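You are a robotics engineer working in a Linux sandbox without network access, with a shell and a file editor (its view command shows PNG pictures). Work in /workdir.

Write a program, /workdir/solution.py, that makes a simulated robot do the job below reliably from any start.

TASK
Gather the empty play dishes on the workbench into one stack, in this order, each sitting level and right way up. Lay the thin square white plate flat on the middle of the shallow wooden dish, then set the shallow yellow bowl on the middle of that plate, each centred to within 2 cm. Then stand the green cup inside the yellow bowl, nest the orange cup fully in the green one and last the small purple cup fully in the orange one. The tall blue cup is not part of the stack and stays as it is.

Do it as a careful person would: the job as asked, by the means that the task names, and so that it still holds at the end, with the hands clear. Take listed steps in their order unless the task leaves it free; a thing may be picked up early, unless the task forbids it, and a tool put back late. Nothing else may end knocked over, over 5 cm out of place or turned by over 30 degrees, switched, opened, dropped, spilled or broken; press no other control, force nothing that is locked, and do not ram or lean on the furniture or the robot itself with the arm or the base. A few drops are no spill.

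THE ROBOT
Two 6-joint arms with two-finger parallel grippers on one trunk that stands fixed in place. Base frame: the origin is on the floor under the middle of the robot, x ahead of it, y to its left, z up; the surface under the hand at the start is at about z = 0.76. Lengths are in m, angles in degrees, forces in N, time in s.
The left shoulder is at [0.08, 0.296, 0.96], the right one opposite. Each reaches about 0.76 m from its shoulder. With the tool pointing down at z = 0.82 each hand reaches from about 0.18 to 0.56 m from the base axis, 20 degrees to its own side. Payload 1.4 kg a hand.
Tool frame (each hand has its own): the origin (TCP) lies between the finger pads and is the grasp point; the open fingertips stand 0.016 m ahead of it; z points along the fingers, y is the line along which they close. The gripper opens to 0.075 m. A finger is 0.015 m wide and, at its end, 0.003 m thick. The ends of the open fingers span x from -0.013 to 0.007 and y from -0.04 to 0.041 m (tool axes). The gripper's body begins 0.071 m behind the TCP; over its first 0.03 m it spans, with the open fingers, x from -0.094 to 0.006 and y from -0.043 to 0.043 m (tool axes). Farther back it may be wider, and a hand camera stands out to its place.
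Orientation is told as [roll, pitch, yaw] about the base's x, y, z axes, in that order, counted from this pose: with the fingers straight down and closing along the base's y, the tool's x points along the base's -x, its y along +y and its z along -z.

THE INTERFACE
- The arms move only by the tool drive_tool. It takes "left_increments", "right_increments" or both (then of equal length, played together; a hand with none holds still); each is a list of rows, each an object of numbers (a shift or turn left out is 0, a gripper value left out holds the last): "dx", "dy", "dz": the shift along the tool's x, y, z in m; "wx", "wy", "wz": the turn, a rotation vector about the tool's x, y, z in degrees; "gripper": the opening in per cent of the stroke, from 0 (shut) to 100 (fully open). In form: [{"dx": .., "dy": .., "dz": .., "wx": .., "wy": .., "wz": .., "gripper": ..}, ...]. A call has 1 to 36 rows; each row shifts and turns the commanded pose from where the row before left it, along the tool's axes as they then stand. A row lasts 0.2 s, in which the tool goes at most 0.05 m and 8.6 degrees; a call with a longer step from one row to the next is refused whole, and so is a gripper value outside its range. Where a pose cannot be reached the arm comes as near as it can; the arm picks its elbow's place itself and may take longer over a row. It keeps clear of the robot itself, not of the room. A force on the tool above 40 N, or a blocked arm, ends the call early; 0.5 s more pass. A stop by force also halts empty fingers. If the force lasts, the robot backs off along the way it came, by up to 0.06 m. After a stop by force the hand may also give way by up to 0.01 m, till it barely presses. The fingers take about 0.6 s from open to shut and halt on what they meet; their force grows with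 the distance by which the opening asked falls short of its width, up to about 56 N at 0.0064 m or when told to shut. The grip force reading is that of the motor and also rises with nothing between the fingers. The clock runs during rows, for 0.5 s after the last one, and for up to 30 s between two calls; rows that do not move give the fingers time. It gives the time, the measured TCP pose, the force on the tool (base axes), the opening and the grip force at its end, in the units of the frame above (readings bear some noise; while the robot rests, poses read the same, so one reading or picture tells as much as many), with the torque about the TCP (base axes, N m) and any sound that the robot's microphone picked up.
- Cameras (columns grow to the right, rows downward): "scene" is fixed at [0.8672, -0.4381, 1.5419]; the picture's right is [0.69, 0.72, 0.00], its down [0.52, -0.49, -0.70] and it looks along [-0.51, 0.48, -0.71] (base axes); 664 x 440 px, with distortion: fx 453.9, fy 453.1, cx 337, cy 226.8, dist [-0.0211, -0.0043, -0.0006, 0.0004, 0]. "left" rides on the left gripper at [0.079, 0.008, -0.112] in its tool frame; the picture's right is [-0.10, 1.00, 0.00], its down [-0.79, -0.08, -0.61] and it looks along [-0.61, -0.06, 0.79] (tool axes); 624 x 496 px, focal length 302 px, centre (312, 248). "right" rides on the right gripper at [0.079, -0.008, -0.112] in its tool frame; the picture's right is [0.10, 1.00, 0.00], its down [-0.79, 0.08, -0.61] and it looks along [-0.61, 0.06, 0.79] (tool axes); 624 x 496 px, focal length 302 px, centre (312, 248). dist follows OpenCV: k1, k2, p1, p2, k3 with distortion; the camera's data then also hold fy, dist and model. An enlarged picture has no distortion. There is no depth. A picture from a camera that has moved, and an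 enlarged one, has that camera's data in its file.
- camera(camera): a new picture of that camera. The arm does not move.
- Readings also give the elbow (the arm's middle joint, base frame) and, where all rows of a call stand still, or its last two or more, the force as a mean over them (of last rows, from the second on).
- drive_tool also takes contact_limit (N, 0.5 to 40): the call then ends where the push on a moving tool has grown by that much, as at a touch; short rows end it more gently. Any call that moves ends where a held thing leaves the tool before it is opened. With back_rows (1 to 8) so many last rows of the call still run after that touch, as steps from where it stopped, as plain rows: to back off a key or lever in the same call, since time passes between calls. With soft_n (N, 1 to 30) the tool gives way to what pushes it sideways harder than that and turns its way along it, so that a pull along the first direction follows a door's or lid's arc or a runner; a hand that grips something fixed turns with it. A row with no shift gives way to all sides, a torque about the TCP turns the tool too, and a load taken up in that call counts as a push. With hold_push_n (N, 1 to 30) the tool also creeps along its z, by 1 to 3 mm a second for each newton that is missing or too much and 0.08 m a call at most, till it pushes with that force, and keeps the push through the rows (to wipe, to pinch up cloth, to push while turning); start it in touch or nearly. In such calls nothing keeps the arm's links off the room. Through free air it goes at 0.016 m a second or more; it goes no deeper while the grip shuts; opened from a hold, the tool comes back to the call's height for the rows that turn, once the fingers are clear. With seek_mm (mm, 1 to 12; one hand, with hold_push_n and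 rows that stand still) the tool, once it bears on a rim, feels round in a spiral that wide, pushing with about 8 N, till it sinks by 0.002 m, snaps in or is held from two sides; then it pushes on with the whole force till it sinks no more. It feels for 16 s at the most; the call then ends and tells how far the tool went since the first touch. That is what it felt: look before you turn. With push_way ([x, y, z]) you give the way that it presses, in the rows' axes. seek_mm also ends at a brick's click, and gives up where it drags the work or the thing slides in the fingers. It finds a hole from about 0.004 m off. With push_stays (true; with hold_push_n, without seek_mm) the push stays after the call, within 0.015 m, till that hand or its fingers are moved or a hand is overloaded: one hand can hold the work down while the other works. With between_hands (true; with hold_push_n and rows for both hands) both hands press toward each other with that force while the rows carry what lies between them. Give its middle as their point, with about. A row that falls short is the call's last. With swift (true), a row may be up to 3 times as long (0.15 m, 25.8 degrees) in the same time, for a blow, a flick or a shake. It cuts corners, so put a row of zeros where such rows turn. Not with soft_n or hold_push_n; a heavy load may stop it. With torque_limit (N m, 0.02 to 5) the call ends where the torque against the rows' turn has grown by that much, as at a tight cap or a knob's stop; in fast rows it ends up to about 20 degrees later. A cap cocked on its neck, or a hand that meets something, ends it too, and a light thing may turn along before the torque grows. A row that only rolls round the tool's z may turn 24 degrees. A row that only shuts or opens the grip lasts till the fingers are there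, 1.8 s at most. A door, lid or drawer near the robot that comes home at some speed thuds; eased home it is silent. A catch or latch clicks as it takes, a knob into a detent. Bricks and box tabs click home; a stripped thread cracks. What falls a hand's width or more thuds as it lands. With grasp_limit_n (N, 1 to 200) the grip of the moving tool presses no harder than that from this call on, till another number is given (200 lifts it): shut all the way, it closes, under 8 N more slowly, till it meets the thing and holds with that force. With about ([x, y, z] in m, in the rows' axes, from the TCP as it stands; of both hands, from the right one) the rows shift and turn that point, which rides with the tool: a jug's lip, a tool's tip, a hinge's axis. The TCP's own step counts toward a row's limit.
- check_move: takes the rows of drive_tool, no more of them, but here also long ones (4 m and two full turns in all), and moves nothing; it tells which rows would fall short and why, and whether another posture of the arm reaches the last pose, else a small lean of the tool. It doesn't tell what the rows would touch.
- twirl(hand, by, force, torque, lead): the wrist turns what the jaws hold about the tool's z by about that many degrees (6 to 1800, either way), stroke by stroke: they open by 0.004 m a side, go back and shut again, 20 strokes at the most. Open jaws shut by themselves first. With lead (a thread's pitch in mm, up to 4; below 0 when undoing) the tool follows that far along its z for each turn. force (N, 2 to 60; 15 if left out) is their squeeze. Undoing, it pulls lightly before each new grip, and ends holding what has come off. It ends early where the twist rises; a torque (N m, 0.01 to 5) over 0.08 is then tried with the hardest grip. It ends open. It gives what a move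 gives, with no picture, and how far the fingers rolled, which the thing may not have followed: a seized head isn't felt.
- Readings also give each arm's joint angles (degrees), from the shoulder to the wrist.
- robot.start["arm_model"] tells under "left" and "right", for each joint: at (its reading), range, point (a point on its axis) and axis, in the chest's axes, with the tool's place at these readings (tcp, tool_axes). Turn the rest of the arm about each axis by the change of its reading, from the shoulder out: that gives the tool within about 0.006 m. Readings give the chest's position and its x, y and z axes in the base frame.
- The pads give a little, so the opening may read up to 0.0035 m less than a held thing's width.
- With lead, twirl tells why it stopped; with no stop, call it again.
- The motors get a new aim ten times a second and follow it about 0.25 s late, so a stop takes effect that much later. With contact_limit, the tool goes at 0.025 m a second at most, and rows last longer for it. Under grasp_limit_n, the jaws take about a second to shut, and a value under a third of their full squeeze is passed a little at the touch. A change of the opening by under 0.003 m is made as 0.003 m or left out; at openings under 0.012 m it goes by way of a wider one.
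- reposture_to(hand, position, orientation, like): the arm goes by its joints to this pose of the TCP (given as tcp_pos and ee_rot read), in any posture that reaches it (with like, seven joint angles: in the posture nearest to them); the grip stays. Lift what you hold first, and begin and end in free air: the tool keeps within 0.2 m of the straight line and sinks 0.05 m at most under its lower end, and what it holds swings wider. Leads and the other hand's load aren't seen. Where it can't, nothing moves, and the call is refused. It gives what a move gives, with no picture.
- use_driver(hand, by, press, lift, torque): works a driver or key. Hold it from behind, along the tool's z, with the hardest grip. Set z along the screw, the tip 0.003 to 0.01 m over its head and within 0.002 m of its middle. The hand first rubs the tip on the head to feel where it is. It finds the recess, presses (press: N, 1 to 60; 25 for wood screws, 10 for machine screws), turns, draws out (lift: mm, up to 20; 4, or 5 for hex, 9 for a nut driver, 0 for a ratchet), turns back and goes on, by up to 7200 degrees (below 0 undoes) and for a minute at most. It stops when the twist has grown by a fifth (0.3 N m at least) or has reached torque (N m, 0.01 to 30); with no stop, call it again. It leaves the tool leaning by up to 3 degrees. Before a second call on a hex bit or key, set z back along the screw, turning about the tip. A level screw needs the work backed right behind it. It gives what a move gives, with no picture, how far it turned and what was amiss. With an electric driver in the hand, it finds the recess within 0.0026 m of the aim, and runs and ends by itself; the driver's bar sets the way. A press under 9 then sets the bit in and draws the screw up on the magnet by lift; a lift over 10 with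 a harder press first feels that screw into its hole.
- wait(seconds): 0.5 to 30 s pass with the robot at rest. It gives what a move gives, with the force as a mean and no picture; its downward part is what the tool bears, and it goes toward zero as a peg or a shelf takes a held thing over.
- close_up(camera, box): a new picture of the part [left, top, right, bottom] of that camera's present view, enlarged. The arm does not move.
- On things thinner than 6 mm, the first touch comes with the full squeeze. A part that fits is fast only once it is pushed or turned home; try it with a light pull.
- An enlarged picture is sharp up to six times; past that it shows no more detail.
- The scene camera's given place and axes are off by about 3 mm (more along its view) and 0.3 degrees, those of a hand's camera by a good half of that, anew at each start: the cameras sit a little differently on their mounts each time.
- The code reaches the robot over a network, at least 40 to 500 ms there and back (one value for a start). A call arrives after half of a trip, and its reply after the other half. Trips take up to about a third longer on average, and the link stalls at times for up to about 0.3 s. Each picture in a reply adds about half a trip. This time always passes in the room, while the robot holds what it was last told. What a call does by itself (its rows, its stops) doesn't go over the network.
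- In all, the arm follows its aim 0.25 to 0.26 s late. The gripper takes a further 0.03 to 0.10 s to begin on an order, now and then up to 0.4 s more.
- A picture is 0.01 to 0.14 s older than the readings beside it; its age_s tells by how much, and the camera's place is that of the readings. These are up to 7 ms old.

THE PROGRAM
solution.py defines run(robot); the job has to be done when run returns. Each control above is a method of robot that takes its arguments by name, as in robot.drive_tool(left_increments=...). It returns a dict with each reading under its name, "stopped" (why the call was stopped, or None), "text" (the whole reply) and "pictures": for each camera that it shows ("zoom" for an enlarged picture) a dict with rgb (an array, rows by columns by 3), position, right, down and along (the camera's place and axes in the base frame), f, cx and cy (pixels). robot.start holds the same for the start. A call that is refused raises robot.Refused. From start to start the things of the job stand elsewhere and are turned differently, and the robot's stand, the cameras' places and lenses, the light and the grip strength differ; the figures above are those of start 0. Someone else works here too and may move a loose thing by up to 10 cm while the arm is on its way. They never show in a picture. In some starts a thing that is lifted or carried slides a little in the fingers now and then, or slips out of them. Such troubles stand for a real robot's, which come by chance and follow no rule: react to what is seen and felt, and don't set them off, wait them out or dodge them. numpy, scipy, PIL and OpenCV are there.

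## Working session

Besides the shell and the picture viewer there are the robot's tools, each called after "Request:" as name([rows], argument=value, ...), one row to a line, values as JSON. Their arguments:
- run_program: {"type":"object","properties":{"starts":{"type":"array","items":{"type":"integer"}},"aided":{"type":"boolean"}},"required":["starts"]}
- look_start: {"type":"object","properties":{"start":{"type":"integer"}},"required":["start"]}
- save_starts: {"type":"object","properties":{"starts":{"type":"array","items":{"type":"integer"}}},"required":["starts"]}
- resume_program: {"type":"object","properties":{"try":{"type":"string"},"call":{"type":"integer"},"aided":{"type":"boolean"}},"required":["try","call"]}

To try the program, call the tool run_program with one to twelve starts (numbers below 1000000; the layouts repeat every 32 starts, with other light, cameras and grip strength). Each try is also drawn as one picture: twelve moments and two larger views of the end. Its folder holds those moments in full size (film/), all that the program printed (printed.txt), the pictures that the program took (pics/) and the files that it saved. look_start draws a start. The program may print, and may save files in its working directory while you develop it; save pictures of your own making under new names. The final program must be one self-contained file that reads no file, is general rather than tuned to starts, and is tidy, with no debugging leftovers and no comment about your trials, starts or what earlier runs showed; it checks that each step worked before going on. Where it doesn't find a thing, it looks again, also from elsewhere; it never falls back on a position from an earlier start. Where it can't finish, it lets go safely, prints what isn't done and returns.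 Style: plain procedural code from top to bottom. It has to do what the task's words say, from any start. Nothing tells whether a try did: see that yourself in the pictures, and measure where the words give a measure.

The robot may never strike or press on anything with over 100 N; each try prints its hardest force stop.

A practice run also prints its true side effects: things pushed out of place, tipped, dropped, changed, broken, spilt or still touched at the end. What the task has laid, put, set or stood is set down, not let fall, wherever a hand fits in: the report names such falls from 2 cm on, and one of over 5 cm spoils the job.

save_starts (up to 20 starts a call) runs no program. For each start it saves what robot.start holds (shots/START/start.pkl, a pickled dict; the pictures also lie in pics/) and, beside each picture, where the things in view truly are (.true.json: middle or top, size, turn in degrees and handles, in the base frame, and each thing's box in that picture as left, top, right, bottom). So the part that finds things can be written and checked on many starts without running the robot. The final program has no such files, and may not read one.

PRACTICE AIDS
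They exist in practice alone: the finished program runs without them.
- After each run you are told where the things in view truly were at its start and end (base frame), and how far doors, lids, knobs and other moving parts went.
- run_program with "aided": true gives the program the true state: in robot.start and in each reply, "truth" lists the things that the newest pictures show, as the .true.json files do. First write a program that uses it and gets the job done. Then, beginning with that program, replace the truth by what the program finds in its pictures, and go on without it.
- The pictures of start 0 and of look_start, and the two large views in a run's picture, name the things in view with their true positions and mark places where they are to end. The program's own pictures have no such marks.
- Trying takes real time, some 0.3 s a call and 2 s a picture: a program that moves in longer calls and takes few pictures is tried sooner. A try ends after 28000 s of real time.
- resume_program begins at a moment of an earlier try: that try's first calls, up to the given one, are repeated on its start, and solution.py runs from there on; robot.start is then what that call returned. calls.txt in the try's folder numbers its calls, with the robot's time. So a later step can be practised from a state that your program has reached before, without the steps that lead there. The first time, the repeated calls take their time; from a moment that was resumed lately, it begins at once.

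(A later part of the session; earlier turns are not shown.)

```bash
cd /workdir; ls; ls dev; wc -l dev/p?_*.py solution.py; cat dev/build.sh; cat dev/p1_head.py
```

```text
__pycache__
dev
pics
runs
shots
solution.py
start0
build.sh
col.py
common.py
e1.py
e2.py
e3.py
ed.py
f.png
fing.py
g.png
hook.py
hs.py
kin.py
l.png
lg.sh
lib0.py
lq.sh
p1_head.py
p2_vision.py
p3_arm.py
p4_look.py
p5_steps.py
p6_main.py
reach.py
reach2.py
scene0.png
scene1.png
scene2.png
scene3.png
show.py
st.sh
t1.py
t10.py
t11.py
t12.py
t13.py
t14.py
t15.py
t16.py
t17.py
t18.py
t19.py
t2.py
t20.py
t21.py
t22.py
t23.py
t24.py
t25.py
t3.py
t4.py
t5.py
t6.py
t7.py
t8.py
t9.py
v1
v2
vis1.py
x1.py
z.png
zoomfit.py
   131 dev/p1_head.py
   314 dev/p2_vision.py
   223 dev/p3_arm.py
   148 dev/p4_look.py
   438 dev/p5_steps.py
   178 dev/p6_main.py
  1497 solution.py
  2929 total
#!/bin/bash
cd /workdir/dev
cat p1_head.py p2_vision.py p3_arm.py p4_look.py p5_steps.py p6_main.py > /tmp/all.py
if [ "$1" = dev ]; then cat /tmp/all.py hook.py > ../solution.py; elif [ "$1" = x ]; then (grep -v '^ *DBG' /tmp/all.py; cat x1.py) > ../solution.py; else grep -v '^ *DBG' /tmp/all.py > ../solution.py; fi
python3 -m py_compile ../solution.py && wc -l ../solution.py
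"""Stack the play dishes: plate on the wooden dish, bowl on the plate, then the three cups."""
from types import SimpleNamespace

import cv2
import numpy as np
from scipy.spatial.transform import Rotation

# Lengths are in m.  A pose is a pair (position, rotation matrix) in the base frame.
# A piece's own frame has its origin in the middle of its underside, with z up.
UP = np.array([0.0, 0.0, 1.0])
BENCH = 0.76
PLATE_HALF, PLATE_THICK = 0.045, 0.004
DISH_RIM, DISH_HEIGHT, DISH_FLOOR = 0.063, 0.012, 0.004
WALL, FLOOR = 0.002, 0.004
BOX_HEIGHT = 0.092
# The vessels: rim radius, foot radius and height, and their number of flat sides.
ROUND = {"bowl": (0.0525, 0.0363, 0.041), "green": (0.0399, 0.0355, 0.060),
         "orange": (0.0347, 0.0307, 0.056), "purple": (0.0293, 0.0255, 0.052),
         "blue": (0.037, 0.028, 0.100)}
SIDES = {"bowl": 20, "green": 16, "orange": 16, "purple": 16, "blue": 16}
# Lowest hue, highest hue and least saturation, once the bench's wood is balanced to WOOD.
HUES = {"bowl": (35, 58, 0.64), "green": (70, 150, 0.40), "orange": (-6, 23, 0.66),
        "purple": (245, 335, 0.28), "blue": (205, 255, 0.2), "box": (100, 205, 0.07),
        "dish": (23, 41, 0.3)}
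WOOD = np.array([1.0, 0.745, 0.47])
SQUARE = np.array([[1.0, 1, 0], [-1, 1, 0], [-1, -1, 0], [1, -1, 0]])
ORDER = ["dish", "plate", "bowl", "green", "orange", "purple"]
# Height of each piece's underside in the finished stack.
SEATS = dict(zip(ORDER, BENCH + np.cumsum([0, DISH_FLOOR, PLATE_THICK, 0.0095, FLOOR, FLOOR])))
NESTED = ("orange", "purple")
# The green cup's foot is wider than the bowl's floor.  It rests in the sloping wall, where it can swivel
# about a point this high on its axis.
SWIVEL = 0.014
# How far the cups may lean (degrees) before they are straightened, by the cup that is on top.
MOST_LEAN = {"green": 4.0, "orange": 3.5, "purple": 5.0}
AREA = (0.1, 0.8, -0.75, 0.75)
MOST_TRIES = 7
# The effort (see there) beyond which a hand leaves the stacking of a vessel to the other one.
RELAY = 5.0
# A place on the bench that both hands reach with ease.
MIDDLE = np.array([0.38, 0, BENCH]), np.eye(3)

# The arms: shoulder places, link lengths and joint ranges (degrees).
SHOULDERS = {"left": np.array([0.06, 0.3, 0.96]), "right": np.array([0.06, -0.3, 0.96])}
SHOULDER, UPPER_ARM, FOREARM, WRIST, HAND, HAND_OFFSET = 0.02, 0.264, 0.2522, 0.0741, 0.166, 0.0443
ELBOW_OFFSET = 13.76
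LOWEST = np.array([-120.0, -85, 28, -87, -87, -116])
HIGHEST = np.array([120.0, 116, 172, 87, 87, 116])
FRICTION = np.array([0.13, 0.7, 0.3, 0.2, 0.25, 0.25])
DOWN = np.diag([-1.0, 1.0, -1.0])
CAMERA = np.array([0.079, 0.0, -0.112])
STROKE, TIP, PINCH_OPENING, LAY_OPENING = 0.075, 0.016, 0.03, 0.05
# Cuts through a finger, from its tip back: z, least x, greatest x and thickness (tool axes).
FINGER = [(0.016, -0.005, 0.007, 0.003), (-0.008, -0.019, 0.007, 0.007), (-0.035, -0.04, 0.007, 0.016),
          (-0.05, -0.065, 0.007, 0.022), (-0.075, -0.094, 0.007, 0.022)]


class Trouble(Exception):
    """A step did not go as it should."""


# ---------------------------------------------------------------- geometry

def unit(v):
    return v / np.maximum(np.linalg.norm(v, axis=-1, keepdims=True), 1e-9)


def turn(rotvec):
    return Rotation.from_rotvec(rotvec).as_matrix()


def rotvec_of(R):
    return Rotation.from_matrix(R).as_rotvec()


def degrees_between(Ra, Rb):
    return np.degrees(np.linalg.norm(rotvec_of(Ra.T @ Rb)))


def compose(a, b):
    return a[0] + a[1] @ b[0], a[1] @ b[1]


def shifted(pose, shift):
    return pose[0] + shift, pose[1]


def inverse(a):
    return -a[1].T @ a[0], a[1].T


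def placed(pose, points):
    return pose[0] + points @ pose[1].T


def upright(x, y, z, yaw=0.0):
    return np.array([x, y, z], float), turn(yaw * UP)


def yaw_of(R):
    return np.arctan2(R[1, 0] - R[0, 1], R[0, 0] + R[1, 1])


def tilt_of(R):
    return np.degrees(np.arccos(np.clip(R[2, 2], -1, 1)))


def levelling(axis, way=UP):
    """The smallest rotation that makes this axis point up, or another way."""
    return turn(unit(np.cross(axis, way)) * np.arccos(np.clip(axis @ way, -1, 1)))


def ring(count):
    angles = np.arange(count) * 2 * np.pi / count
    return np.stack([np.cos(angles), np.sin(angles), 0 * angles], 1)


def corners(kind):
    """Corner points of a piece in its own frame, the upper ones first."""
    if kind == "plate":
        return np.vstack([PLATE_HALF * SQUARE + PLATE_THICK * UP, PLATE_HALF * SQUARE])
    if kind == "dish":
        arc = np.radians([0, 30, 60, 90])
        quarter = DISH_RIM - 0.019 + 0.019 * np.stack([np.cos(arc), np.sin(arc)], 1)
        quarter = np.c_[quarter, np.zeros(4)]
        rim = np.vstack([quarter @ turn(k * np.pi / 2 * UP).T for k in range(4)])
        return np.vstack([rim + (DISH_HEIGHT - 0.001) * UP, rim])
    rim, foot, height = ROUND[kind]
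    return np.vstack([rim * ring(SIDES[kind]) + height * UP, foot * ring(SIDES[kind])])
```

```bash
cd /workdir; cat dev/p3_arm.py
```

```text
# ---------------------------------------------------------------- the arms

def joints_for(hand, p, R):
    """Joint angles for one or many tool poses; the arm comes out straight where it is too short."""
    x, z = R[..., 0], R[..., 2]
    wrist = p - HAND_OFFSET * x - HAND * z - SHOULDERS[hand]
    swing = np.arctan2(wrist[..., 1], wrist[..., 0])
    out = np.stack([np.cos(swing), np.sin(swing), 0 * swing], -1)
    pitch = np.arctan2(-(z * out).sum(-1), -z[..., 2]) + np.pi
    far = (wrist * out).sum(-1) - SHOULDER - WRIST * np.sin(pitch)
    high = wrist[..., 2] - WRIST * np.cos(pitch)
    cosine = (far ** 2 + high ** 2 - UPPER_ARM ** 2 - FOREARM ** 2) / (2 * UPPER_ARM * FOREARM)
    bend = np.arccos(np.clip(cosine, -1, np.cos(np.radians(LOWEST[2] - ELBOW_OFFSET))))
    lift = np.arctan2(far, high) - np.arctan2(FOREARM * np.sin(bend), UPPER_ARM + FOREARM * np.cos(bend))
    elbow = bend + np.radians(ELBOW_OFFSET)
    sway = np.arcsin(np.clip((z * np.cross(UP, out)).sum(-1), -1, 1))
    unrolled = np.cos(pitch)[..., None] * out - np.sin(pitch)[..., None] * UP
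    roll = np.arctan2((np.cross(unrolled, x) * z).sum(-1), (unrolled * x).sum(-1))
    return np.degrees(np.stack([swing, lift, elbow, pitch - lift - elbow, sway, roll], -1))


def arm_at(hand, joints):
    """The tool's pose at these joint angles, and the places of shoulder, elbow and the two wrist joints."""
    swing, lift, elbow, flex, sway, roll = np.moveaxis(np.radians(joints)[..., None], -2, 0)
    out = np.concatenate([np.cos(swing), np.sin(swing), 0 * swing], -1)

    def way(angle):
        return np.sin(angle) * out + np.cos(angle) * UP

    pitch = lift + elbow + flex
    links = np.cumsum([SHOULDERS[hand] + SHOULDER * out, UPPER_ARM * way(lift),
                       FOREARM * way(lift + elbow - np.radians(ELBOW_OFFSET)), WRIST * way(pitch)], 0)
    z = np.cos(sway) * way(pitch) + np.sin(sway) * np.cross(UP, out)
    x = np.cos(roll) * way(pitch + np.pi / 2) + np.sin(roll) * np.cross(z, way(pitch + np.pi / 2))
    return (links[3] + HAND_OFFSET * x + HAND * z, np.stack([x, np.cross(z, x), z], -1)), links


def arm_balls(hand, p, R, opening):
    """Centres and radii of balls that fill the fingers, the hand with its camera and the forearm."""
    finger = [(0.001, 0.0015, 0.011, 0.006), (-0.002, 0.0025, 0.0, 0.009), (-0.008, 0.004, -0.015, 0.014),
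              (-0.004, 0.008, -0.035, 0.012), (-0.028, 0.008, -0.035, 0.012), (-0.005, 0.011, -0.058, 0.014),
              (-0.035, 0.011, -0.058, 0.014), (-0.06, 0.011, -0.06, 0.014), (-0.082, 0.011, -0.068, 0.014)]
    balls = [(x, side * (opening / 2 + y), z, r) for side in (1, -1) for x, y, z, r in finger]
    balls += [(x, y, -0.09, 0.021) for x in (-0.075, -0.044, -0.013) for y in (-0.027, 0.027)]
    balls += [(-0.044, 0, -0.125, 0.036), (-0.044, 0, -0.166, 0.045),
              (0.01, 0, -0.125, 0.015), (0.045, 0, -0.125, 0.015), (0.085, 0, -0.12, 0.025)]
    balls = np.array(balls)
    _, elbow, wrist, _ = arm_at(hand, joints_for(hand, p, R))[1]
    forearm = [wrist + t * (elbow - wrist) for t in (0, 0.2, 0.4, 0.6, 0.8, 1)]
    centres = [p[..., None, :] + np.einsum("...ij,nj->...ni", R, balls[:, :3]), np.stack(forearm, -2)]
    return np.concatenate(centres, -2), np.r_[balls[:, 3], [0.045] * len(forearm)]


def gaps(job, centres, radii, ignore=()):
    """The least distance of these balls from the bench, the robot's stand, the box and the pieces."""
    solids = [(kind in ROUND, pose, corners(kind).max(0)) for kind, pose in job.things.items() if kind not in ignore]
    solids += [(False, upright(0.03, 0, BENCH), np.array([0.11, 0.445, 0.085]))]
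    solids += [(True, upright(x, y, BENCH), np.array([0.05, 0.05, 0.23])) for x, y, _ in SHOULDERS.values()]
    solids += [(False, *job.box)] if job.box else []
    nearest = centres[..., 2] - BENCH + 0.005
    for is_round, (p, R), size in solids:
        local = (centres - p) @ R
        if is_round:
            aside = np.maximum(np.linalg.norm(local[..., :2], axis=-1) - size[0], 0)
        else:
            aside = np.linalg.norm(np.maximum(abs(local[..., :2]) - size[:2], 0), axis=-1)
        nearest = np.minimum(nearest, np.hypot(aside, np.maximum(abs(local[..., 2] - size[2] / 2) - size[2] / 2, 0)))
    return (nearest - radii).min(-1)


def leeway(job, hand, pose):
    """How far each joint is from its stops at a tool pose: 0 at a stop, 1 or more at ease."""
    joints = joints_for(hand, *as_read(job, hand, pose))
    return np.minimum(joints - LOWEST, HIGHEST - joints) / [20, 20, 60, 24, 20, 25]


def effort(job, hand, pose, opening, ignore=()):
    """How awkward tool poses are: 0 for easy ones, 1000 or more for those that won't do.
    Ways of holding the hand that were already tried on the present piece count against them."""
    room = leeway(job, hand, pose)
    gap = gaps(job, *arm_balls(hand, *pose, opening), ignore)
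    strain = (np.clip(1 - room, 0, 1) ** 2 * [3, 3, 11, 6, 4, 3]).sum(-1) + 4 * np.clip(1 - gap / 0.035, 0, 1) ** 2
    strain += sum(np.exp(5 * ((pose[1] * R).sum((-1, -2)) - 3)) for R in job.tried[job.kind])
    return strain + 1000 * ((room < 0.12).any(-1) | (gap < 0.006))


def read_pose(job, hand):
    turned = Rotation.from_euler("xyz", job.now[hand + "_ee_rot"], degrees=True)
    return np.array(job.now[hand + "_tcp_pos"], float), turned.as_matrix() @ DOWN


def tool(job, hand):
    """The tool's pose: its reading, corrected by the error that the cameras last showed."""
    (p, R), (shift, lean) = read_pose(job, hand), job.error[hand]
    return p + shift, lean @ R


def as_read(job, hand, pose):
    """What the readings show when the tool truly is at this pose."""
    shift, lean = job.error[hand]
    return pose[0] - shift, lean.T @ pose[1]


def correct(job, hand, true_pose):
    p, R = read_pose(job, hand)
    job.error[hand] = true_pose[0] - p, true_pose[1] @ R.T


def send(job, hand, rows, **options):
    job.active = hand
    try:
        reply = job.robot.drive_tool(**{hand + "_increments": rows}, **options)
    except job.robot.Refused as refusal:
        raise Trouble(f"a move of the {hand} arm was refused: {refusal}") from refusal
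    job.now.update(reply)
    if reply["stopped"]:
        raise Trouble(f"the {hand} arm was stopped: {reply['stopped']}")


def drive(job, hand, poses, step, opening=None):
    """Move the tool through the poses in straight lines, by at most step in a row.  Friction leaves
    each joint behind its aim, so the aims lead the way by that much."""
    p, R = read_pose(job, hand)
    resting = joints_for(hand, p, R)
    aims = [resting + job.lead[hand]]
    for pose in poses:
        goal, facing = as_read(job, hand, pose)
        twist = rotvec_of(R.T @ facing)
        count = int(max(np.linalg.norm(goal - p) / step, np.linalg.norm(twist) / min(5 * step, 0.1))) + 1
        for t in np.arange(1, count + 1) / count:
            joints = joints_for(hand, p + t * (goal - p), R @ turn(t * twist))
            moving = abs(joints - resting) > 0.1
            job.lead[hand] = np.where(moving, FRICTION * np.sign(joints - resting), job.lead[hand])
            resting = np.where(moving, joints, resting)
            aims.append(joints + job.lead[hand])
        p, R = goal, facing
    way = list(zip(*arm_at(hand, np.array(aims))[0]))
    rows = []
    for before, after in zip(way, way[1:]):
        move, turned = compose(inverse(before), after)
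        values = np.r_[move, np.degrees(rotvec_of(turned))].tolist()
        rows.append(dict(zip(("dx", "dy", "dz", "wx", "wy", "wz"), values)))
    if opening is not None:
        rows[0]["gripper"] = 100 * opening / STROKE
    for first in range(0, len(rows), 35):
        last = min(first + 35, len(rows))
        send(job, hand, rows[first:last] + [{"dx": 0.0}])
        if np.linalg.norm(read_pose(job, hand)[0] - way[last][0]) > 0.04:
            raise Trouble(f"the {hand} arm cannot follow its way")


def reach(job, hand, pose, step=0.008, within=0.0015):
    """Go straight to a pose and make up for what the soft joints leave short."""
    if leeway(job, hand, pose).min() < 0.04:
        raise Trouble(f"the {hand} arm would come to its limits")
    for _ in range(5):
        p, R = tool(job, hand)
        if np.linalg.norm(p - pose[0]) < within and degrees_between(R, pose[1]) < 1.5:
            return
        drive(job, hand, [pose], step)
    if np.linalg.norm(tool(job, hand)[0] - pose[0]) > max(0.006, within):
        raise Trouble(f"the {hand} arm falls short of its aim")


def touch_down(job, hand):
    """Sink until the soft arm is held up by what it carries."""
    for _ in range(4):
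        goal = shifted(tool(job, hand), -0.009 * UP)
        drive(job, hand, [goal], 0.003)
        if tool(job, hand)[0][2] - goal[0][2] > 0.0045:
            job.lead[hand] = job.lead[hand] + joints_for(hand, *goal) - joints_for(hand, *tool(job, hand))
            return
    raise Trouble(f"the {hand} hand feels nothing under its load")


def grip(job, hand, *openings, force=200):
    rows = [{"gripper": 100 * opening / STROKE} for opening in openings]
    send(job, hand, rows + [{"dx": 0.0}], grasp_limit_n=force)


def travel(job, hand, goal, opening=None):
    """Go to a pose along an even change of the joints, high enough to clear everything.
    A vessel in the hand stays level on the way."""
    shift, lean = job.error[hand]
    ends = read_pose(job, hand), as_read(job, hand, goal)
    first, last = (np.clip(joints_for(hand, *pose), LOWEST + 2, HIGHEST - 2) for pose in ends)
    count = int(max(abs(last - first).max() / 4, np.linalg.norm(ends[1][0] - ends[0][0]) / 0.015)) + 2
    p, R = arm_at(hand, np.linspace(first, last, count))[0]
    held = job.held if job.held is not None and job.held.hand == hand else None
    if held and held.kind != "plate":
        R = np.array([levelling(S @ held.pose[1][:, 2], lean.T @ UP) @ S for S in R])
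    width = max(job.now[hand + "_opening"], opening or 0)
    clearance = 0.025 if held else 0.045
    ways = []
    for height in np.arange(p[:, 2].min(), 1.05, 0.01).tolist() or [0]:
        joints = joints_for(hand, np.c_[p[:, :2], np.maximum(p[:, 2], height)], R)
        places, facings = arm_at(hand, np.clip(joints, LOWEST + 2, HIGHEST - 2))[0]
        way = places + shift, lean @ facings
        gap = gaps(job, *arm_balls(hand, *way, width))
        if held:
            load = way[0][:, None] + np.einsum("kij,nj->kni", way[1], placed(held.pose, corners(held.kind)))
            gap = np.minimum(gap, gaps(job, load, 0.0))
        ways.append((min(gap.min(), clearance), -height, way))
        if gap.min() >= clearance:
            break
    way = max(ways, key=lambda way: way[:2])[2]
    drive(job, hand, list(zip(*way)) + [goal], 0.018 if held else 0.025, opening)


def park(job, hand):
    """Take a hand up and to its own side, out of the way."""
    side = np.sign(SHOULDERS[hand][1])
    pose = arm_at(hand, np.array([side * 45.0, 0, 85, 70, 0, 0]))[0]
    if np.linalg.norm(tool(job, hand)[0] - pose[0]) > 0.04:
        travel(job, hand, pose)


def make_room(job, hand):
    for other in SHOULDERS:
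        if other != hand:
            park(job, other)
```

```bash
cd /workdir; cat dev/p5_steps.py
```

```text
# ---------------------------------------------------------------- the plate

def holding(job, hand):
    return job.now[hand + "_opening"] > 0.0007


def take_hold(job, hand, kind, pose):
    """Note that a hand now holds a piece, with this pose in the tool's frame."""
    if not holding(job, hand):
        raise Trouble(f"the fingers missed the {kind}")
    del job.things[kind]
    job.held = SimpleNamespace(kind=kind, hand=hand, pose=pose, measured=False, looks=[], taken=tool(job, hand))


def scoop(side, slant, pitch):
    """Two tool poses in the plate's frame: with the lower of the open fingers under a corner, and
    clamped on that corner.  The camera's side of the hand is towards the plate's +x."""
    sideways = np.array([0.0, -side, 0.0])
    ahead = np.cos(slant) * np.array([1.0, 0, 0]) + np.sin(slant) * sideways
    flat = np.stack([np.cross(side * UP, ahead), side * UP, ahead], 1)
    corner = -unit(np.array([1.0, 0, 0]) + sideways)
    pitched = turn(pitch * np.cross(UP, ahead)) @ flat
    under = 0.044 * corner - 0.012 * UP + pitched @ [-0.001, side * STROKE / 2, -TIP]
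    clamped = 0.0425 * corner + PLATE_THICK / 2 * UP + flat @ [-0.001, 0, -TIP]
    return (under, pitched), (clamped, flat)


def before_corner(plate, under, back, up=0.0):
    """The scooping pose, drawn back and raised."""
    pose = compose(plate, under)
    return shifted(pose, up * UP - back * unit(pose[1][:, 2] * [1, 1, 0]))


def lay_poses(seat, quarter, slope, hold):
    """Tool poses for laying the plate on a seat: its far edge stands; the loosened fingers follow it
    a little; its near edge sinks on the open lower finger (two poses); that finger is drawn out; the
    hand is clear."""
    flat = seat[1] @ turn(quarter * np.pi / 2 * UP)
    R = flat @ turn([0, slope, 0])
    ahead = flat[:, 0]
    edge = seat[0] + (PLATE_HALF - 0.016) * ahead
    stood = compose((edge - PLATE_HALF * R[:, 0], R), inverse(hold))
    deeper = shifted(stood, 0.006 * ahead - 0.003 * UP)
    opened = shifted(deeper, -LAY_OPENING / 2 * R[:, 2])
    start = placed(opened, np.array([0.001, 0, TIP]))[2] - edge[2]
    sunk = []
    for drop in np.array([0.5, 1]) * (start - 0.016):
        height = 2 * PLATE_HALF * np.sin(slope) + opened[0][2] - stood[0][2] - drop
        run = np.sqrt(4 * PLATE_HALF ** 2 - height ** 2) - 2 * PLATE_HALF * np.cos(slope)
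        sunk.append(shifted(deeper, (LAY_OPENING / 2 * np.sin(slope) + 0.003 - run) * ahead - drop * UP))
    drawn = shifted(sunk[1], -0.03 * ahead + 0.002 * UP)
    return stood, deeper, *sunk, drawn, shifted(drawn, -0.005 * ahead + 0.05 * UP)


def plan_lay(job, hand, hold, seat):
    """The easiest way to lay the plate that the scene camera can watch: cost, quarter turn and slope."""
    plans = []
    for quarter in range(4):
        for slope in np.radians([40, 47, 54, 61]):
            poses = lay_poses(seat, quarter, slope, hold)
            cost = 2 * effort(job, hand, tuple(map(np.array, zip(*poses))), LAY_OPENING, ("dish", "plate")).mean()
            plate = compose(poses[0], hold)
            points = placed(plate, corners("plate")[:4] * [0.9, 0.9, 1])
            rays = unit(job.scene["pos"] - points)
            centres, radii = arm_balls(hand, *poses[0], 0.0)
            offsets = centres[None] - points[:, None]
            blocked = (np.linalg.norm(np.cross(offsets, rays[:, None]), axis=2) < radii + 0.005)
            blocked &= (offsets * rays[:, None]).sum(2) > 0
            facing = rays[0] @ plate[1][:, 2]
            cost += 0.6 * blocked.any(1).sum() ** 2 + 6 * np.clip(1 - facing / 0.5, 0, 1.2) ** 2
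            plans.append((cost + 4 * (slope - np.radians(47)) ** 2, quarter, slope))
    return min(plans)


def plan_scoop(job):
    """The easiest way to take the plate: cost, hand, quarter turn of the plate's frame, and the scoop."""
    plans = []
    p, R = job.things["plate"]
    for hand in SHOULDERS:
        for side in (1, -1):
            for slant in np.radians([30, 45, 60]):
                later = plan_lay(job, hand, inverse(scoop(side, slant, 0)[1]), seat_of(job, "plate"))[0]
                for pitch in np.radians([6, 10, 14, 17]):
                    under, clamped = scoop(side, slant, pitch)
                    for quarter in range(4):
                        plate = p, R @ turn(quarter * np.pi / 2 * UP)
                        poses = before_corner(plate, under, 0.05, 0.09), before_corner(plate, under, 0.0)
                        cost = sum(effort(job, hand, pose, STROKE, ("plate", "blue")) for pose in poses)
                        cost += later + 16 * pitch ** 2 + 10 * (pitch > 0.25) + 8 * (slant - np.pi / 4) ** 2
                        plans.append((cost, hand, quarter, (under, clamped)))
    return min(plans, key=lambda plan: plan[0])


def take_plate(job):
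    cost, hand, quarter, (under, clamped) = plan_scoop(job)
    if cost >= 400:
        raise Trouble("no hand can both take and lay the plate")
    job.things["plate"] = compose(job.things["plate"], upright(0, 0, 0, quarter * np.pi / 2))
    make_room(job, hand)
    travel(job, hand, before_corner(job.things["plate"], under, 0.05, 0.09), STROKE)
    sight(job, hand, "plate", wide=True)
    plate = job.things["plate"]
    job.refuge = hand, before_corner(plate, under, 0.05)
    for back in (0.05, 0.03):
        reach(job, hand, before_corner(plate, under, back), within=0.004)
        sight(job, hand, "plate", wide=False)
    reach(job, hand, before_corner(plate, under, 0.014), 0.005, within=0.004)
    reach(job, hand, before_corner(plate, under, 0.0), 0.005, within=0.0025)
    sight(job, hand, "plate", wide=False)
    grip(job, hand, 0.068, 0.06, 0.052, 0.044, 0.036, 0.028, 0.02, 0.012, 0.0, 0.0)
    take_hold(job, hand, "plate", inverse(clamped))
    job.refuge = None
    drive(job, hand, [shifted(tool(job, hand), 0.035 * UP)], 0.008)


def watch_plate(job, rise):
    """Measure the held plate and the dish in one enlarged scene picture."""
    hand, hold = job.held.hand, job.held.pose
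    expected = compose(tool(job, hand), hold)
    view = scene_view(job, (expected[0] + job.things["dish"][0]) / 2)
    others = occluders(job, "plate")
    starts = search_across(view, [("plate", expected)], others, 0.035, 1)
    pose, agree, seen = best_fit(view, "plate", expected, (0.008, rise, 3, 6), others, starts)
    if not convincing("plate", agree, seen):
        raise Trouble("the plate is not seen in the fingers")
    correct(job, hand, compose(pose, inverse(hold)))
    pose, agree, seen = fit(view, "dish", job.things["dish"], (0.002, 0.0005, 0.2, 1), occluders(job, "dish"))
    if seen > 0.3 and not convincing("dish", agree, seen):
        raise Trouble("the dish is not where it was")


def let_plate_down(job, poses):
    hand = job.held.hand
    _, deeper, midway, lowered, drawn, away = poses
    for force in (12, 2):
        grip(job, hand, 0.0, force=force)
    job.held = None
    grip(job, hand, 0.008, 0.014, force=2)
    job.refuge = hand, away
    drive(job, hand, [deeper], 0.004)
    grip(job, hand, 0.022, 0.03, 0.04, LAY_OPENING)
    drive(job, hand, [midway, shifted(lowered, 0.003 * UP)], 0.004)
    reach(job, hand, lowered, 0.004, within=0.003)
    drive(job, hand, [drawn], 0.004)
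    drive(job, hand, [away], 0.015)
    job.refuge = None


def lay_plate(job):
    hand, seat = job.held.hand, seat_of(job, "plate")
    cost, quarter, slope = plan_lay(job, hand, job.held.pose, seat)
    if cost >= 300:
        raise Trouble("the dish is out of reach")
    poses = lay_poses(seat, quarter, slope, job.held.pose)
    stood = poses[0]
    travel(job, hand, shifted(stood, 0.04 * UP))
    job.refuge = hand, tool(job, hand)
    watch_plate(job, 0.003)
    reach(job, hand, shifted(stood, 0.016 * UP), within=0.002)
    watch_plate(job, 0.002)
    reach(job, hand, shifted(stood, 0.007 * UP), 0.005, within=0.002)
    touch_down(job, hand)
    lowest = placed(compose(tool(job, hand), job.held.pose), corners("plate"))[:, 2].min()
    correct(job, hand, shifted(tool(job, hand), (SEATS["plate"] - 0.002 - lowest) * UP))
    drive(job, hand, [shifted(stood, 0.008 * UP)], 0.005)
    watch_plate(job, 0.001)
    reach(job, hand, shifted(stood, 0.005 * UP), 0.005, within=0.002)
    drive(job, hand, [shifted(stood, -0.002 * UP)], 0.003)
    job.things["plate"] = seat
    let_plate_down(job, poses)


# ---------------------------------------------------------------- the bowl and the cups

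def pinch(kind, side, pitch):
    """The tool's pose in a vessel's frame with one finger on each face of its wall."""
    rim, _, height = ROUND[kind]
    flare = np.radians(20 if kind == "bowl" else 4)
    depth = 0.012 if kind in NESTED else 0.018
    wall = np.array([np.sin(flare), 0, np.cos(flare)])
    y = side * np.array([np.cos(flare), 0, -np.sin(flare)])
    along = np.cross(wall, y)
    z = -wall * np.cos(pitch) - along * np.sin(pitch)
    ahead = TIP * np.cos(pitch) + max(0.007 * np.sin(pitch), -0.005 * np.sin(pitch))
    p = np.array([rim - 0.002, 0, height]) + 0.003 * along - (depth - ahead) * wall
    return p, np.stack([np.cross(y, z), y, z], 1)


def all_round(pose, grasp):
    """The tool's poses for a grasp taken at every angle round a vessel."""
    turns = pose[1] @ turn(np.radians(np.arange(0, 360, 8))[:, None] * UP)
    return pose[0] + turns @ grasp[0], turns @ grasp[1]


def looking_pose(pose):
    return shifted(pose, -0.075 * pose[1][..., 2])


def take_effort(job, hand, poses, ignore):
    stages = (poses, shifted(poses, 0.05 * UP), looking_pose(poses))
    return sum(effort(job, hand, stage, PINCH_OPENING, ignore) for stage in stages) / 2


def put_effort(job, hand, kind, poses):
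    stages = (shifted(poses, 0.005 * UP), shifted(poses, entry_height(kind) * UP))
    ignore = ORDER[:ORDER.index(kind) + 1]
    return sum(effort(job, hand, stage, PINCH_OPENING, ignore) for stage in stages) * 0.75


def top_of(kind):
    return SEATS[kind] + corners(kind)[:, 2].max()


def entry_height(kind):
    """How far over its seat a vessel is clear of the stack under it."""
    return max(top_of(lower) for lower in ORDER[:ORDER.index(kind)]) - SEATS[kind] + (0.022 if kind == "bowl" else 0.014)


def support_of(kind):
    return ORDER[ORDER.index(kind) - 1]


def seat_of(job, kind):
    """A piece's pose when it sits in the middle of the one under it."""
    support = support_of(kind)
    return compose(job.things[support], upright(0, 0, SEATS[kind] - SEATS[support]))


def plan_pinch(job, kind, source, target):
    """The easiest way to move a vessel from one pose to another: cost, hand and the tool's pose."""
    plans = []
    ignore = ORDER if on_dish(job, source) else [kind]
    for hand in SHOULDERS:
        for side in (1, -1):
            for pitch in np.radians([-12, 0, 10, 20, 28, 36, 44, 52]):
                grasp = pinch(kind, side, pitch)
                poses = all_round(source, grasp)
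                taking = take_effort(job, hand, poses, ignore)
                putting = put_effort(job, hand, kind, all_round(target, grasp))
                i = taking.argmin()
                plans.append((taking[i] + min(putting.min(), 2 * RELAY) + 4 * pitch ** 2, hand, (poses[0][i], poses[1][i])))
    return min(plans, key=lambda plan: plan[0])


def pinch_vessel(job, kind):
    cost, hand, pose = plan_pinch(job, kind, job.things[kind], seat_of(job, kind))
    if cost >= 400:
        raise Trouble(f"no hand can take the {kind}")
    make_room(job, hand)
    travel(job, hand, looking_pose(pose), PINCH_OPENING)
    job.refuge = hand, shifted(pose, 0.04 * UP)
    sight(job, hand, kind, wide=True)
    reach(job, hand, shifted(pose, 0.028 * UP), 0.015, within=0.003)
    sight(job, hand, kind, wide=False)
    reach(job, hand, pose, within=0.002)
    sight(job, hand, kind, wide=False)
    reach(job, hand, pose)
    grip(job, hand, 0.02, 0.012, 0.0, 0.0)
    take_hold(job, hand, kind, compose(inverse(tool(job, hand)), job.things[kind]))


def take_vessel(job, kind):
    pinch_vessel(job, kind)
    hand = job.held.hand
    drive(job, hand, [shifted(tool(job, hand), 0.025 * UP)], 0.008)
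    job.refuge = None
    check_hold(job, hand_view(job, hand))


def over(job, seat, facing, height):
    """The tool's pose, turned about like facing, that has the held vessel this high over a seat.
    It is held level, so that it comes down on the high side of a seat that leans."""
    p, R = job.held.pose
    facing = levelling(facing @ R[:, 2]) @ facing
    lean = seat[1][:, 2] * [1, 1, 0] * min(height + 0.015, 0.055)
    return seat[0] + lean + height * UP - facing @ p, facing


def look_past_load(job, hover, height):
    """A tool pose near one that hovers this high over the stack, with a free view of the stack's top."""
    held, support = job.held, support_of(job.held.kind)
    back = hover[1][:, 2] / hover[1][2, 2] * [1, 1, 0]
    across = unit(hover[1][:, 1] * [1, 1, 0])
    rim = placed(job.things[support], np.split(corners(support), 2)[0])
    looks = []
    for aside in (0.085, -0.085, 0.06, -0.06):
        for up in (0.0, 0.03, 0.06):
            pose = shifted(hover, (height + up / 2) * back + aside * across + up * UP)
            load = compose(pose, held.pose)
            others = [(kind, at) for kind, at in job.things.items() if kind != support] + [(held.kind, load)]
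            cost = effort(job, held.hand, pose, 0.0) + 8 * np.linalg.norm(pose[0] - tool(job, held.hand)[0])
            cost += 6 * hidden({"pos": placed(pose, CAMERA)}, rim, others).mean() ** 2 - 60 * abs(aside) + 25 * up
            cost += 20 * np.clip(1 - gaps(job, placed(load, corners(held.kind)), 0.0, ORDER[:1] + stacked(job)) / 0.03, 0, 1)
            looks.append((cost + 2 * sum(np.linalg.norm(pose[0] - p) < 0.02 for p in held.looks), pose))
    pose = min(looks, key=lambda look: look[0])[1]
    held.looks.append(pose[0])
    return pose


def plan_put(job, seat):
    """The easiest way to hold the vessel in the hand on a seat: cost and the tool's rotation."""
    poses = all_round(seat, inverse(job.held.pose))
    costs = put_effort(job, job.held.hand, job.held.kind, poses)
    if costs.min() >= 400:
        raise Trouble("the stack is out of reach")
    return poses[1][costs.argmin()]


def strained(job):
    """Whether stacking the held vessel is a strain, and another grasp would do better."""
    kind, hand = job.held.kind, job.held.hand
    seat = seat_of(job, kind)
    cost = put_effort(job, hand, kind, all_round(seat, inverse(job.held.pose))).min()
    return cost > RELAY * (1 + len(job.tried[kind]) // 2) and cost > plan_pinch(job, kind, MIDDLE, seat)[0] + 1


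def set_down(job):
    """Sink until the held vessel stands, and take the arm's weight off it."""
    touch_down(job, job.held.hand)
    drive(job, job.held.hand, [shifted(tool(job, job.held.hand), 0.002 * UP)], 0.002)


def ease_into_bowl(job, seat, facing):
    """Bring the held green cup level and to just short of the bowl's wall; pressed into it, it would wedge askew."""
    for height in (0.004, 0.001):
        sight(job, job.held.hand, "bowl", wide=False)
        reach(job, job.held.hand, over(job, seat, facing, height), 0.003, within=0.0012)


def sink_into_cup(job, seat, facing):
    """Lower the held cup until the finger tips are just over the rim under them.
    The outer finger has no room between the two walls; it would stick there."""
    kind, hand = job.held.kind, job.held.hand
    tips = placed(over(job, seat, facing, 0), np.array([[0.007, 0, TIP], [-0.005, 0, TIP]]))
    lowest = top_of(support_of(kind)) - SEATS[kind] + 0.003 - ((tips - seat[0]) @ seat[1][:, 2]).min()
    drive(job, hand, [over(job, seat, facing, lowest + 0.012)], 0.005)
    sight(job, hand, support_of(kind), wide=False)
    drive(job, hand, [over(job, seat, facing, lowest + 0.005)], 0.003)
    goal = over(job, seat, facing, lowest)
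    for _ in range(6):
        if -0.0015 < tool(job, hand)[0][2] - goal[0][2] < 0.0025:
            return
        drive(job, hand, [goal], 0.003)
    raise Trouble(f"the {hand} arm does not hold the {kind} at the right height")


def stack_vessel(job):
    """Put the held vessel on the stack, or set it aside for a better grasp."""
    kind, hand = job.held.kind, job.held.hand
    support, seat, entry = support_of(kind), seat_of(job, kind), entry_height(kind)
    if strained(job):
        return set_aside(job)
    facing = plan_put(job, seat)
    travel(job, hand, look_past_load(job, over(job, seat, facing, entry + 0.005), min(entry + 0.02, 0.06)))
    sight(job, hand, support, wide=True)
    if strained(job):
        return set_aside(job)
    if leeway(job, hand, over(job, seat, facing, entry)).min() < 0.15:
        facing = plan_put(job, seat)
    travel(job, hand, over(job, seat, facing, entry))
    job.refuge = hand, tool(job, hand)
    sight(job, hand, support, wide=False)
    reach(job, hand, over(job, seat, facing, entry - 0.006))
    sight(job, hand, support, wide=False)
    reach(job, hand, over(job, seat, facing, 0.009 if kind == "green" else entry - 0.012), within=0.002)
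    if kind == "bowl":
        set_down(job)
    elif kind == "green":
        ease_into_bowl(job, seat, facing)
    else:
        sink_into_cup(job, seat, facing)
    return let_go(job, seat)


def straighten_cups(job):
    """Pinch the walls of the cups in the bowl together and set them level, without taking them out."""
    seat = seat_of(job, "green")
    pinch_vessel(job, "green")
    try:
        ease_into_bowl(job, seat, tool(job, job.held.hand)[1])
    finally:
        let_go(job, seat)


def let_go(job, place):
    """Open the fingers at once, so that the vessel has no time to swing in them, and lift the hand."""
    hand = job.held.hand
    job.things[job.held.kind] = place
    job.held = None
    grip(job, hand, PINCH_OPENING)
    drive(job, hand, [shifted(tool(job, hand), 0.04 * UP)], 0.01)
    job.refuge = None


def bare_spots(job):
    """Places on the bench that show nothing but wood, those that both hands reach best first."""
    view = scene_view(job)
    wood = colour_mask(view, "dish")
    spots = [upright(x, y, BENCH) for x in np.arange(0.3, 0.5, 0.03) for y in np.arange(-0.4, 0.41, 0.04)]
    disc = np.vstack([radius * ring(16) for radius in (0.02, 0.045, 0.07)])
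    taken = np.array([pose[0] for pose in job.things.values()] + [np.zeros(3)])
    spots = [spot for spot in spots if np.linalg.norm((taken - spot[0])[:, :2], axis=1).min() > 0.13
             and sample(wood, project(view, (spot[0] + disc)[None])).mean() > 0.9]
    return sorted(spots, key=lambda spot: np.linalg.norm(spot[0] - MIDDLE[0]))


def set_aside(job):
    """Set what a hand holds down on a bare part of the bench."""
    kind, hand = job.held.kind, job.held.hand
    for spot in bare_spots(job):
        if kind == "plate":
            cost, quarter, slope = plan_lay(job, hand, job.held.pose, spot)
            poses = lay_poses(spot, quarter, slope, job.held.pose)
            pose = poses[0]
        else:
            poses = all_round(spot, inverse(job.held.pose))
            costs = effort(job, hand, poses, PINCH_OPENING)
            cost, pose = 5 * costs.min(), (poses[0][costs.argmin()], poses[1][costs.argmin()])
        if cost < 15:
            break
    else:
        raise Trouble(f"there is no room to set the {kind} down")
    travel(job, hand, shifted(pose, 0.03 * UP))
    reach(job, hand, shifted(pose, 0.014 * UP), within=0.004)
    if kind == "plate":
        touch_down(job, hand)
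        correct(job, hand, shifted(tool(job, hand), (pose[0][2] - 0.002 - tool(job, hand)[0][2]) * UP))
        job.things[kind] = spot
        let_plate_down(job, poses)
    else:
        set_down(job)
        let_go(job, spot)


def on_dish(job, pose):
    return np.linalg.norm(pose[0][:2] - job.things["dish"][0][:2]) < 0.05
```

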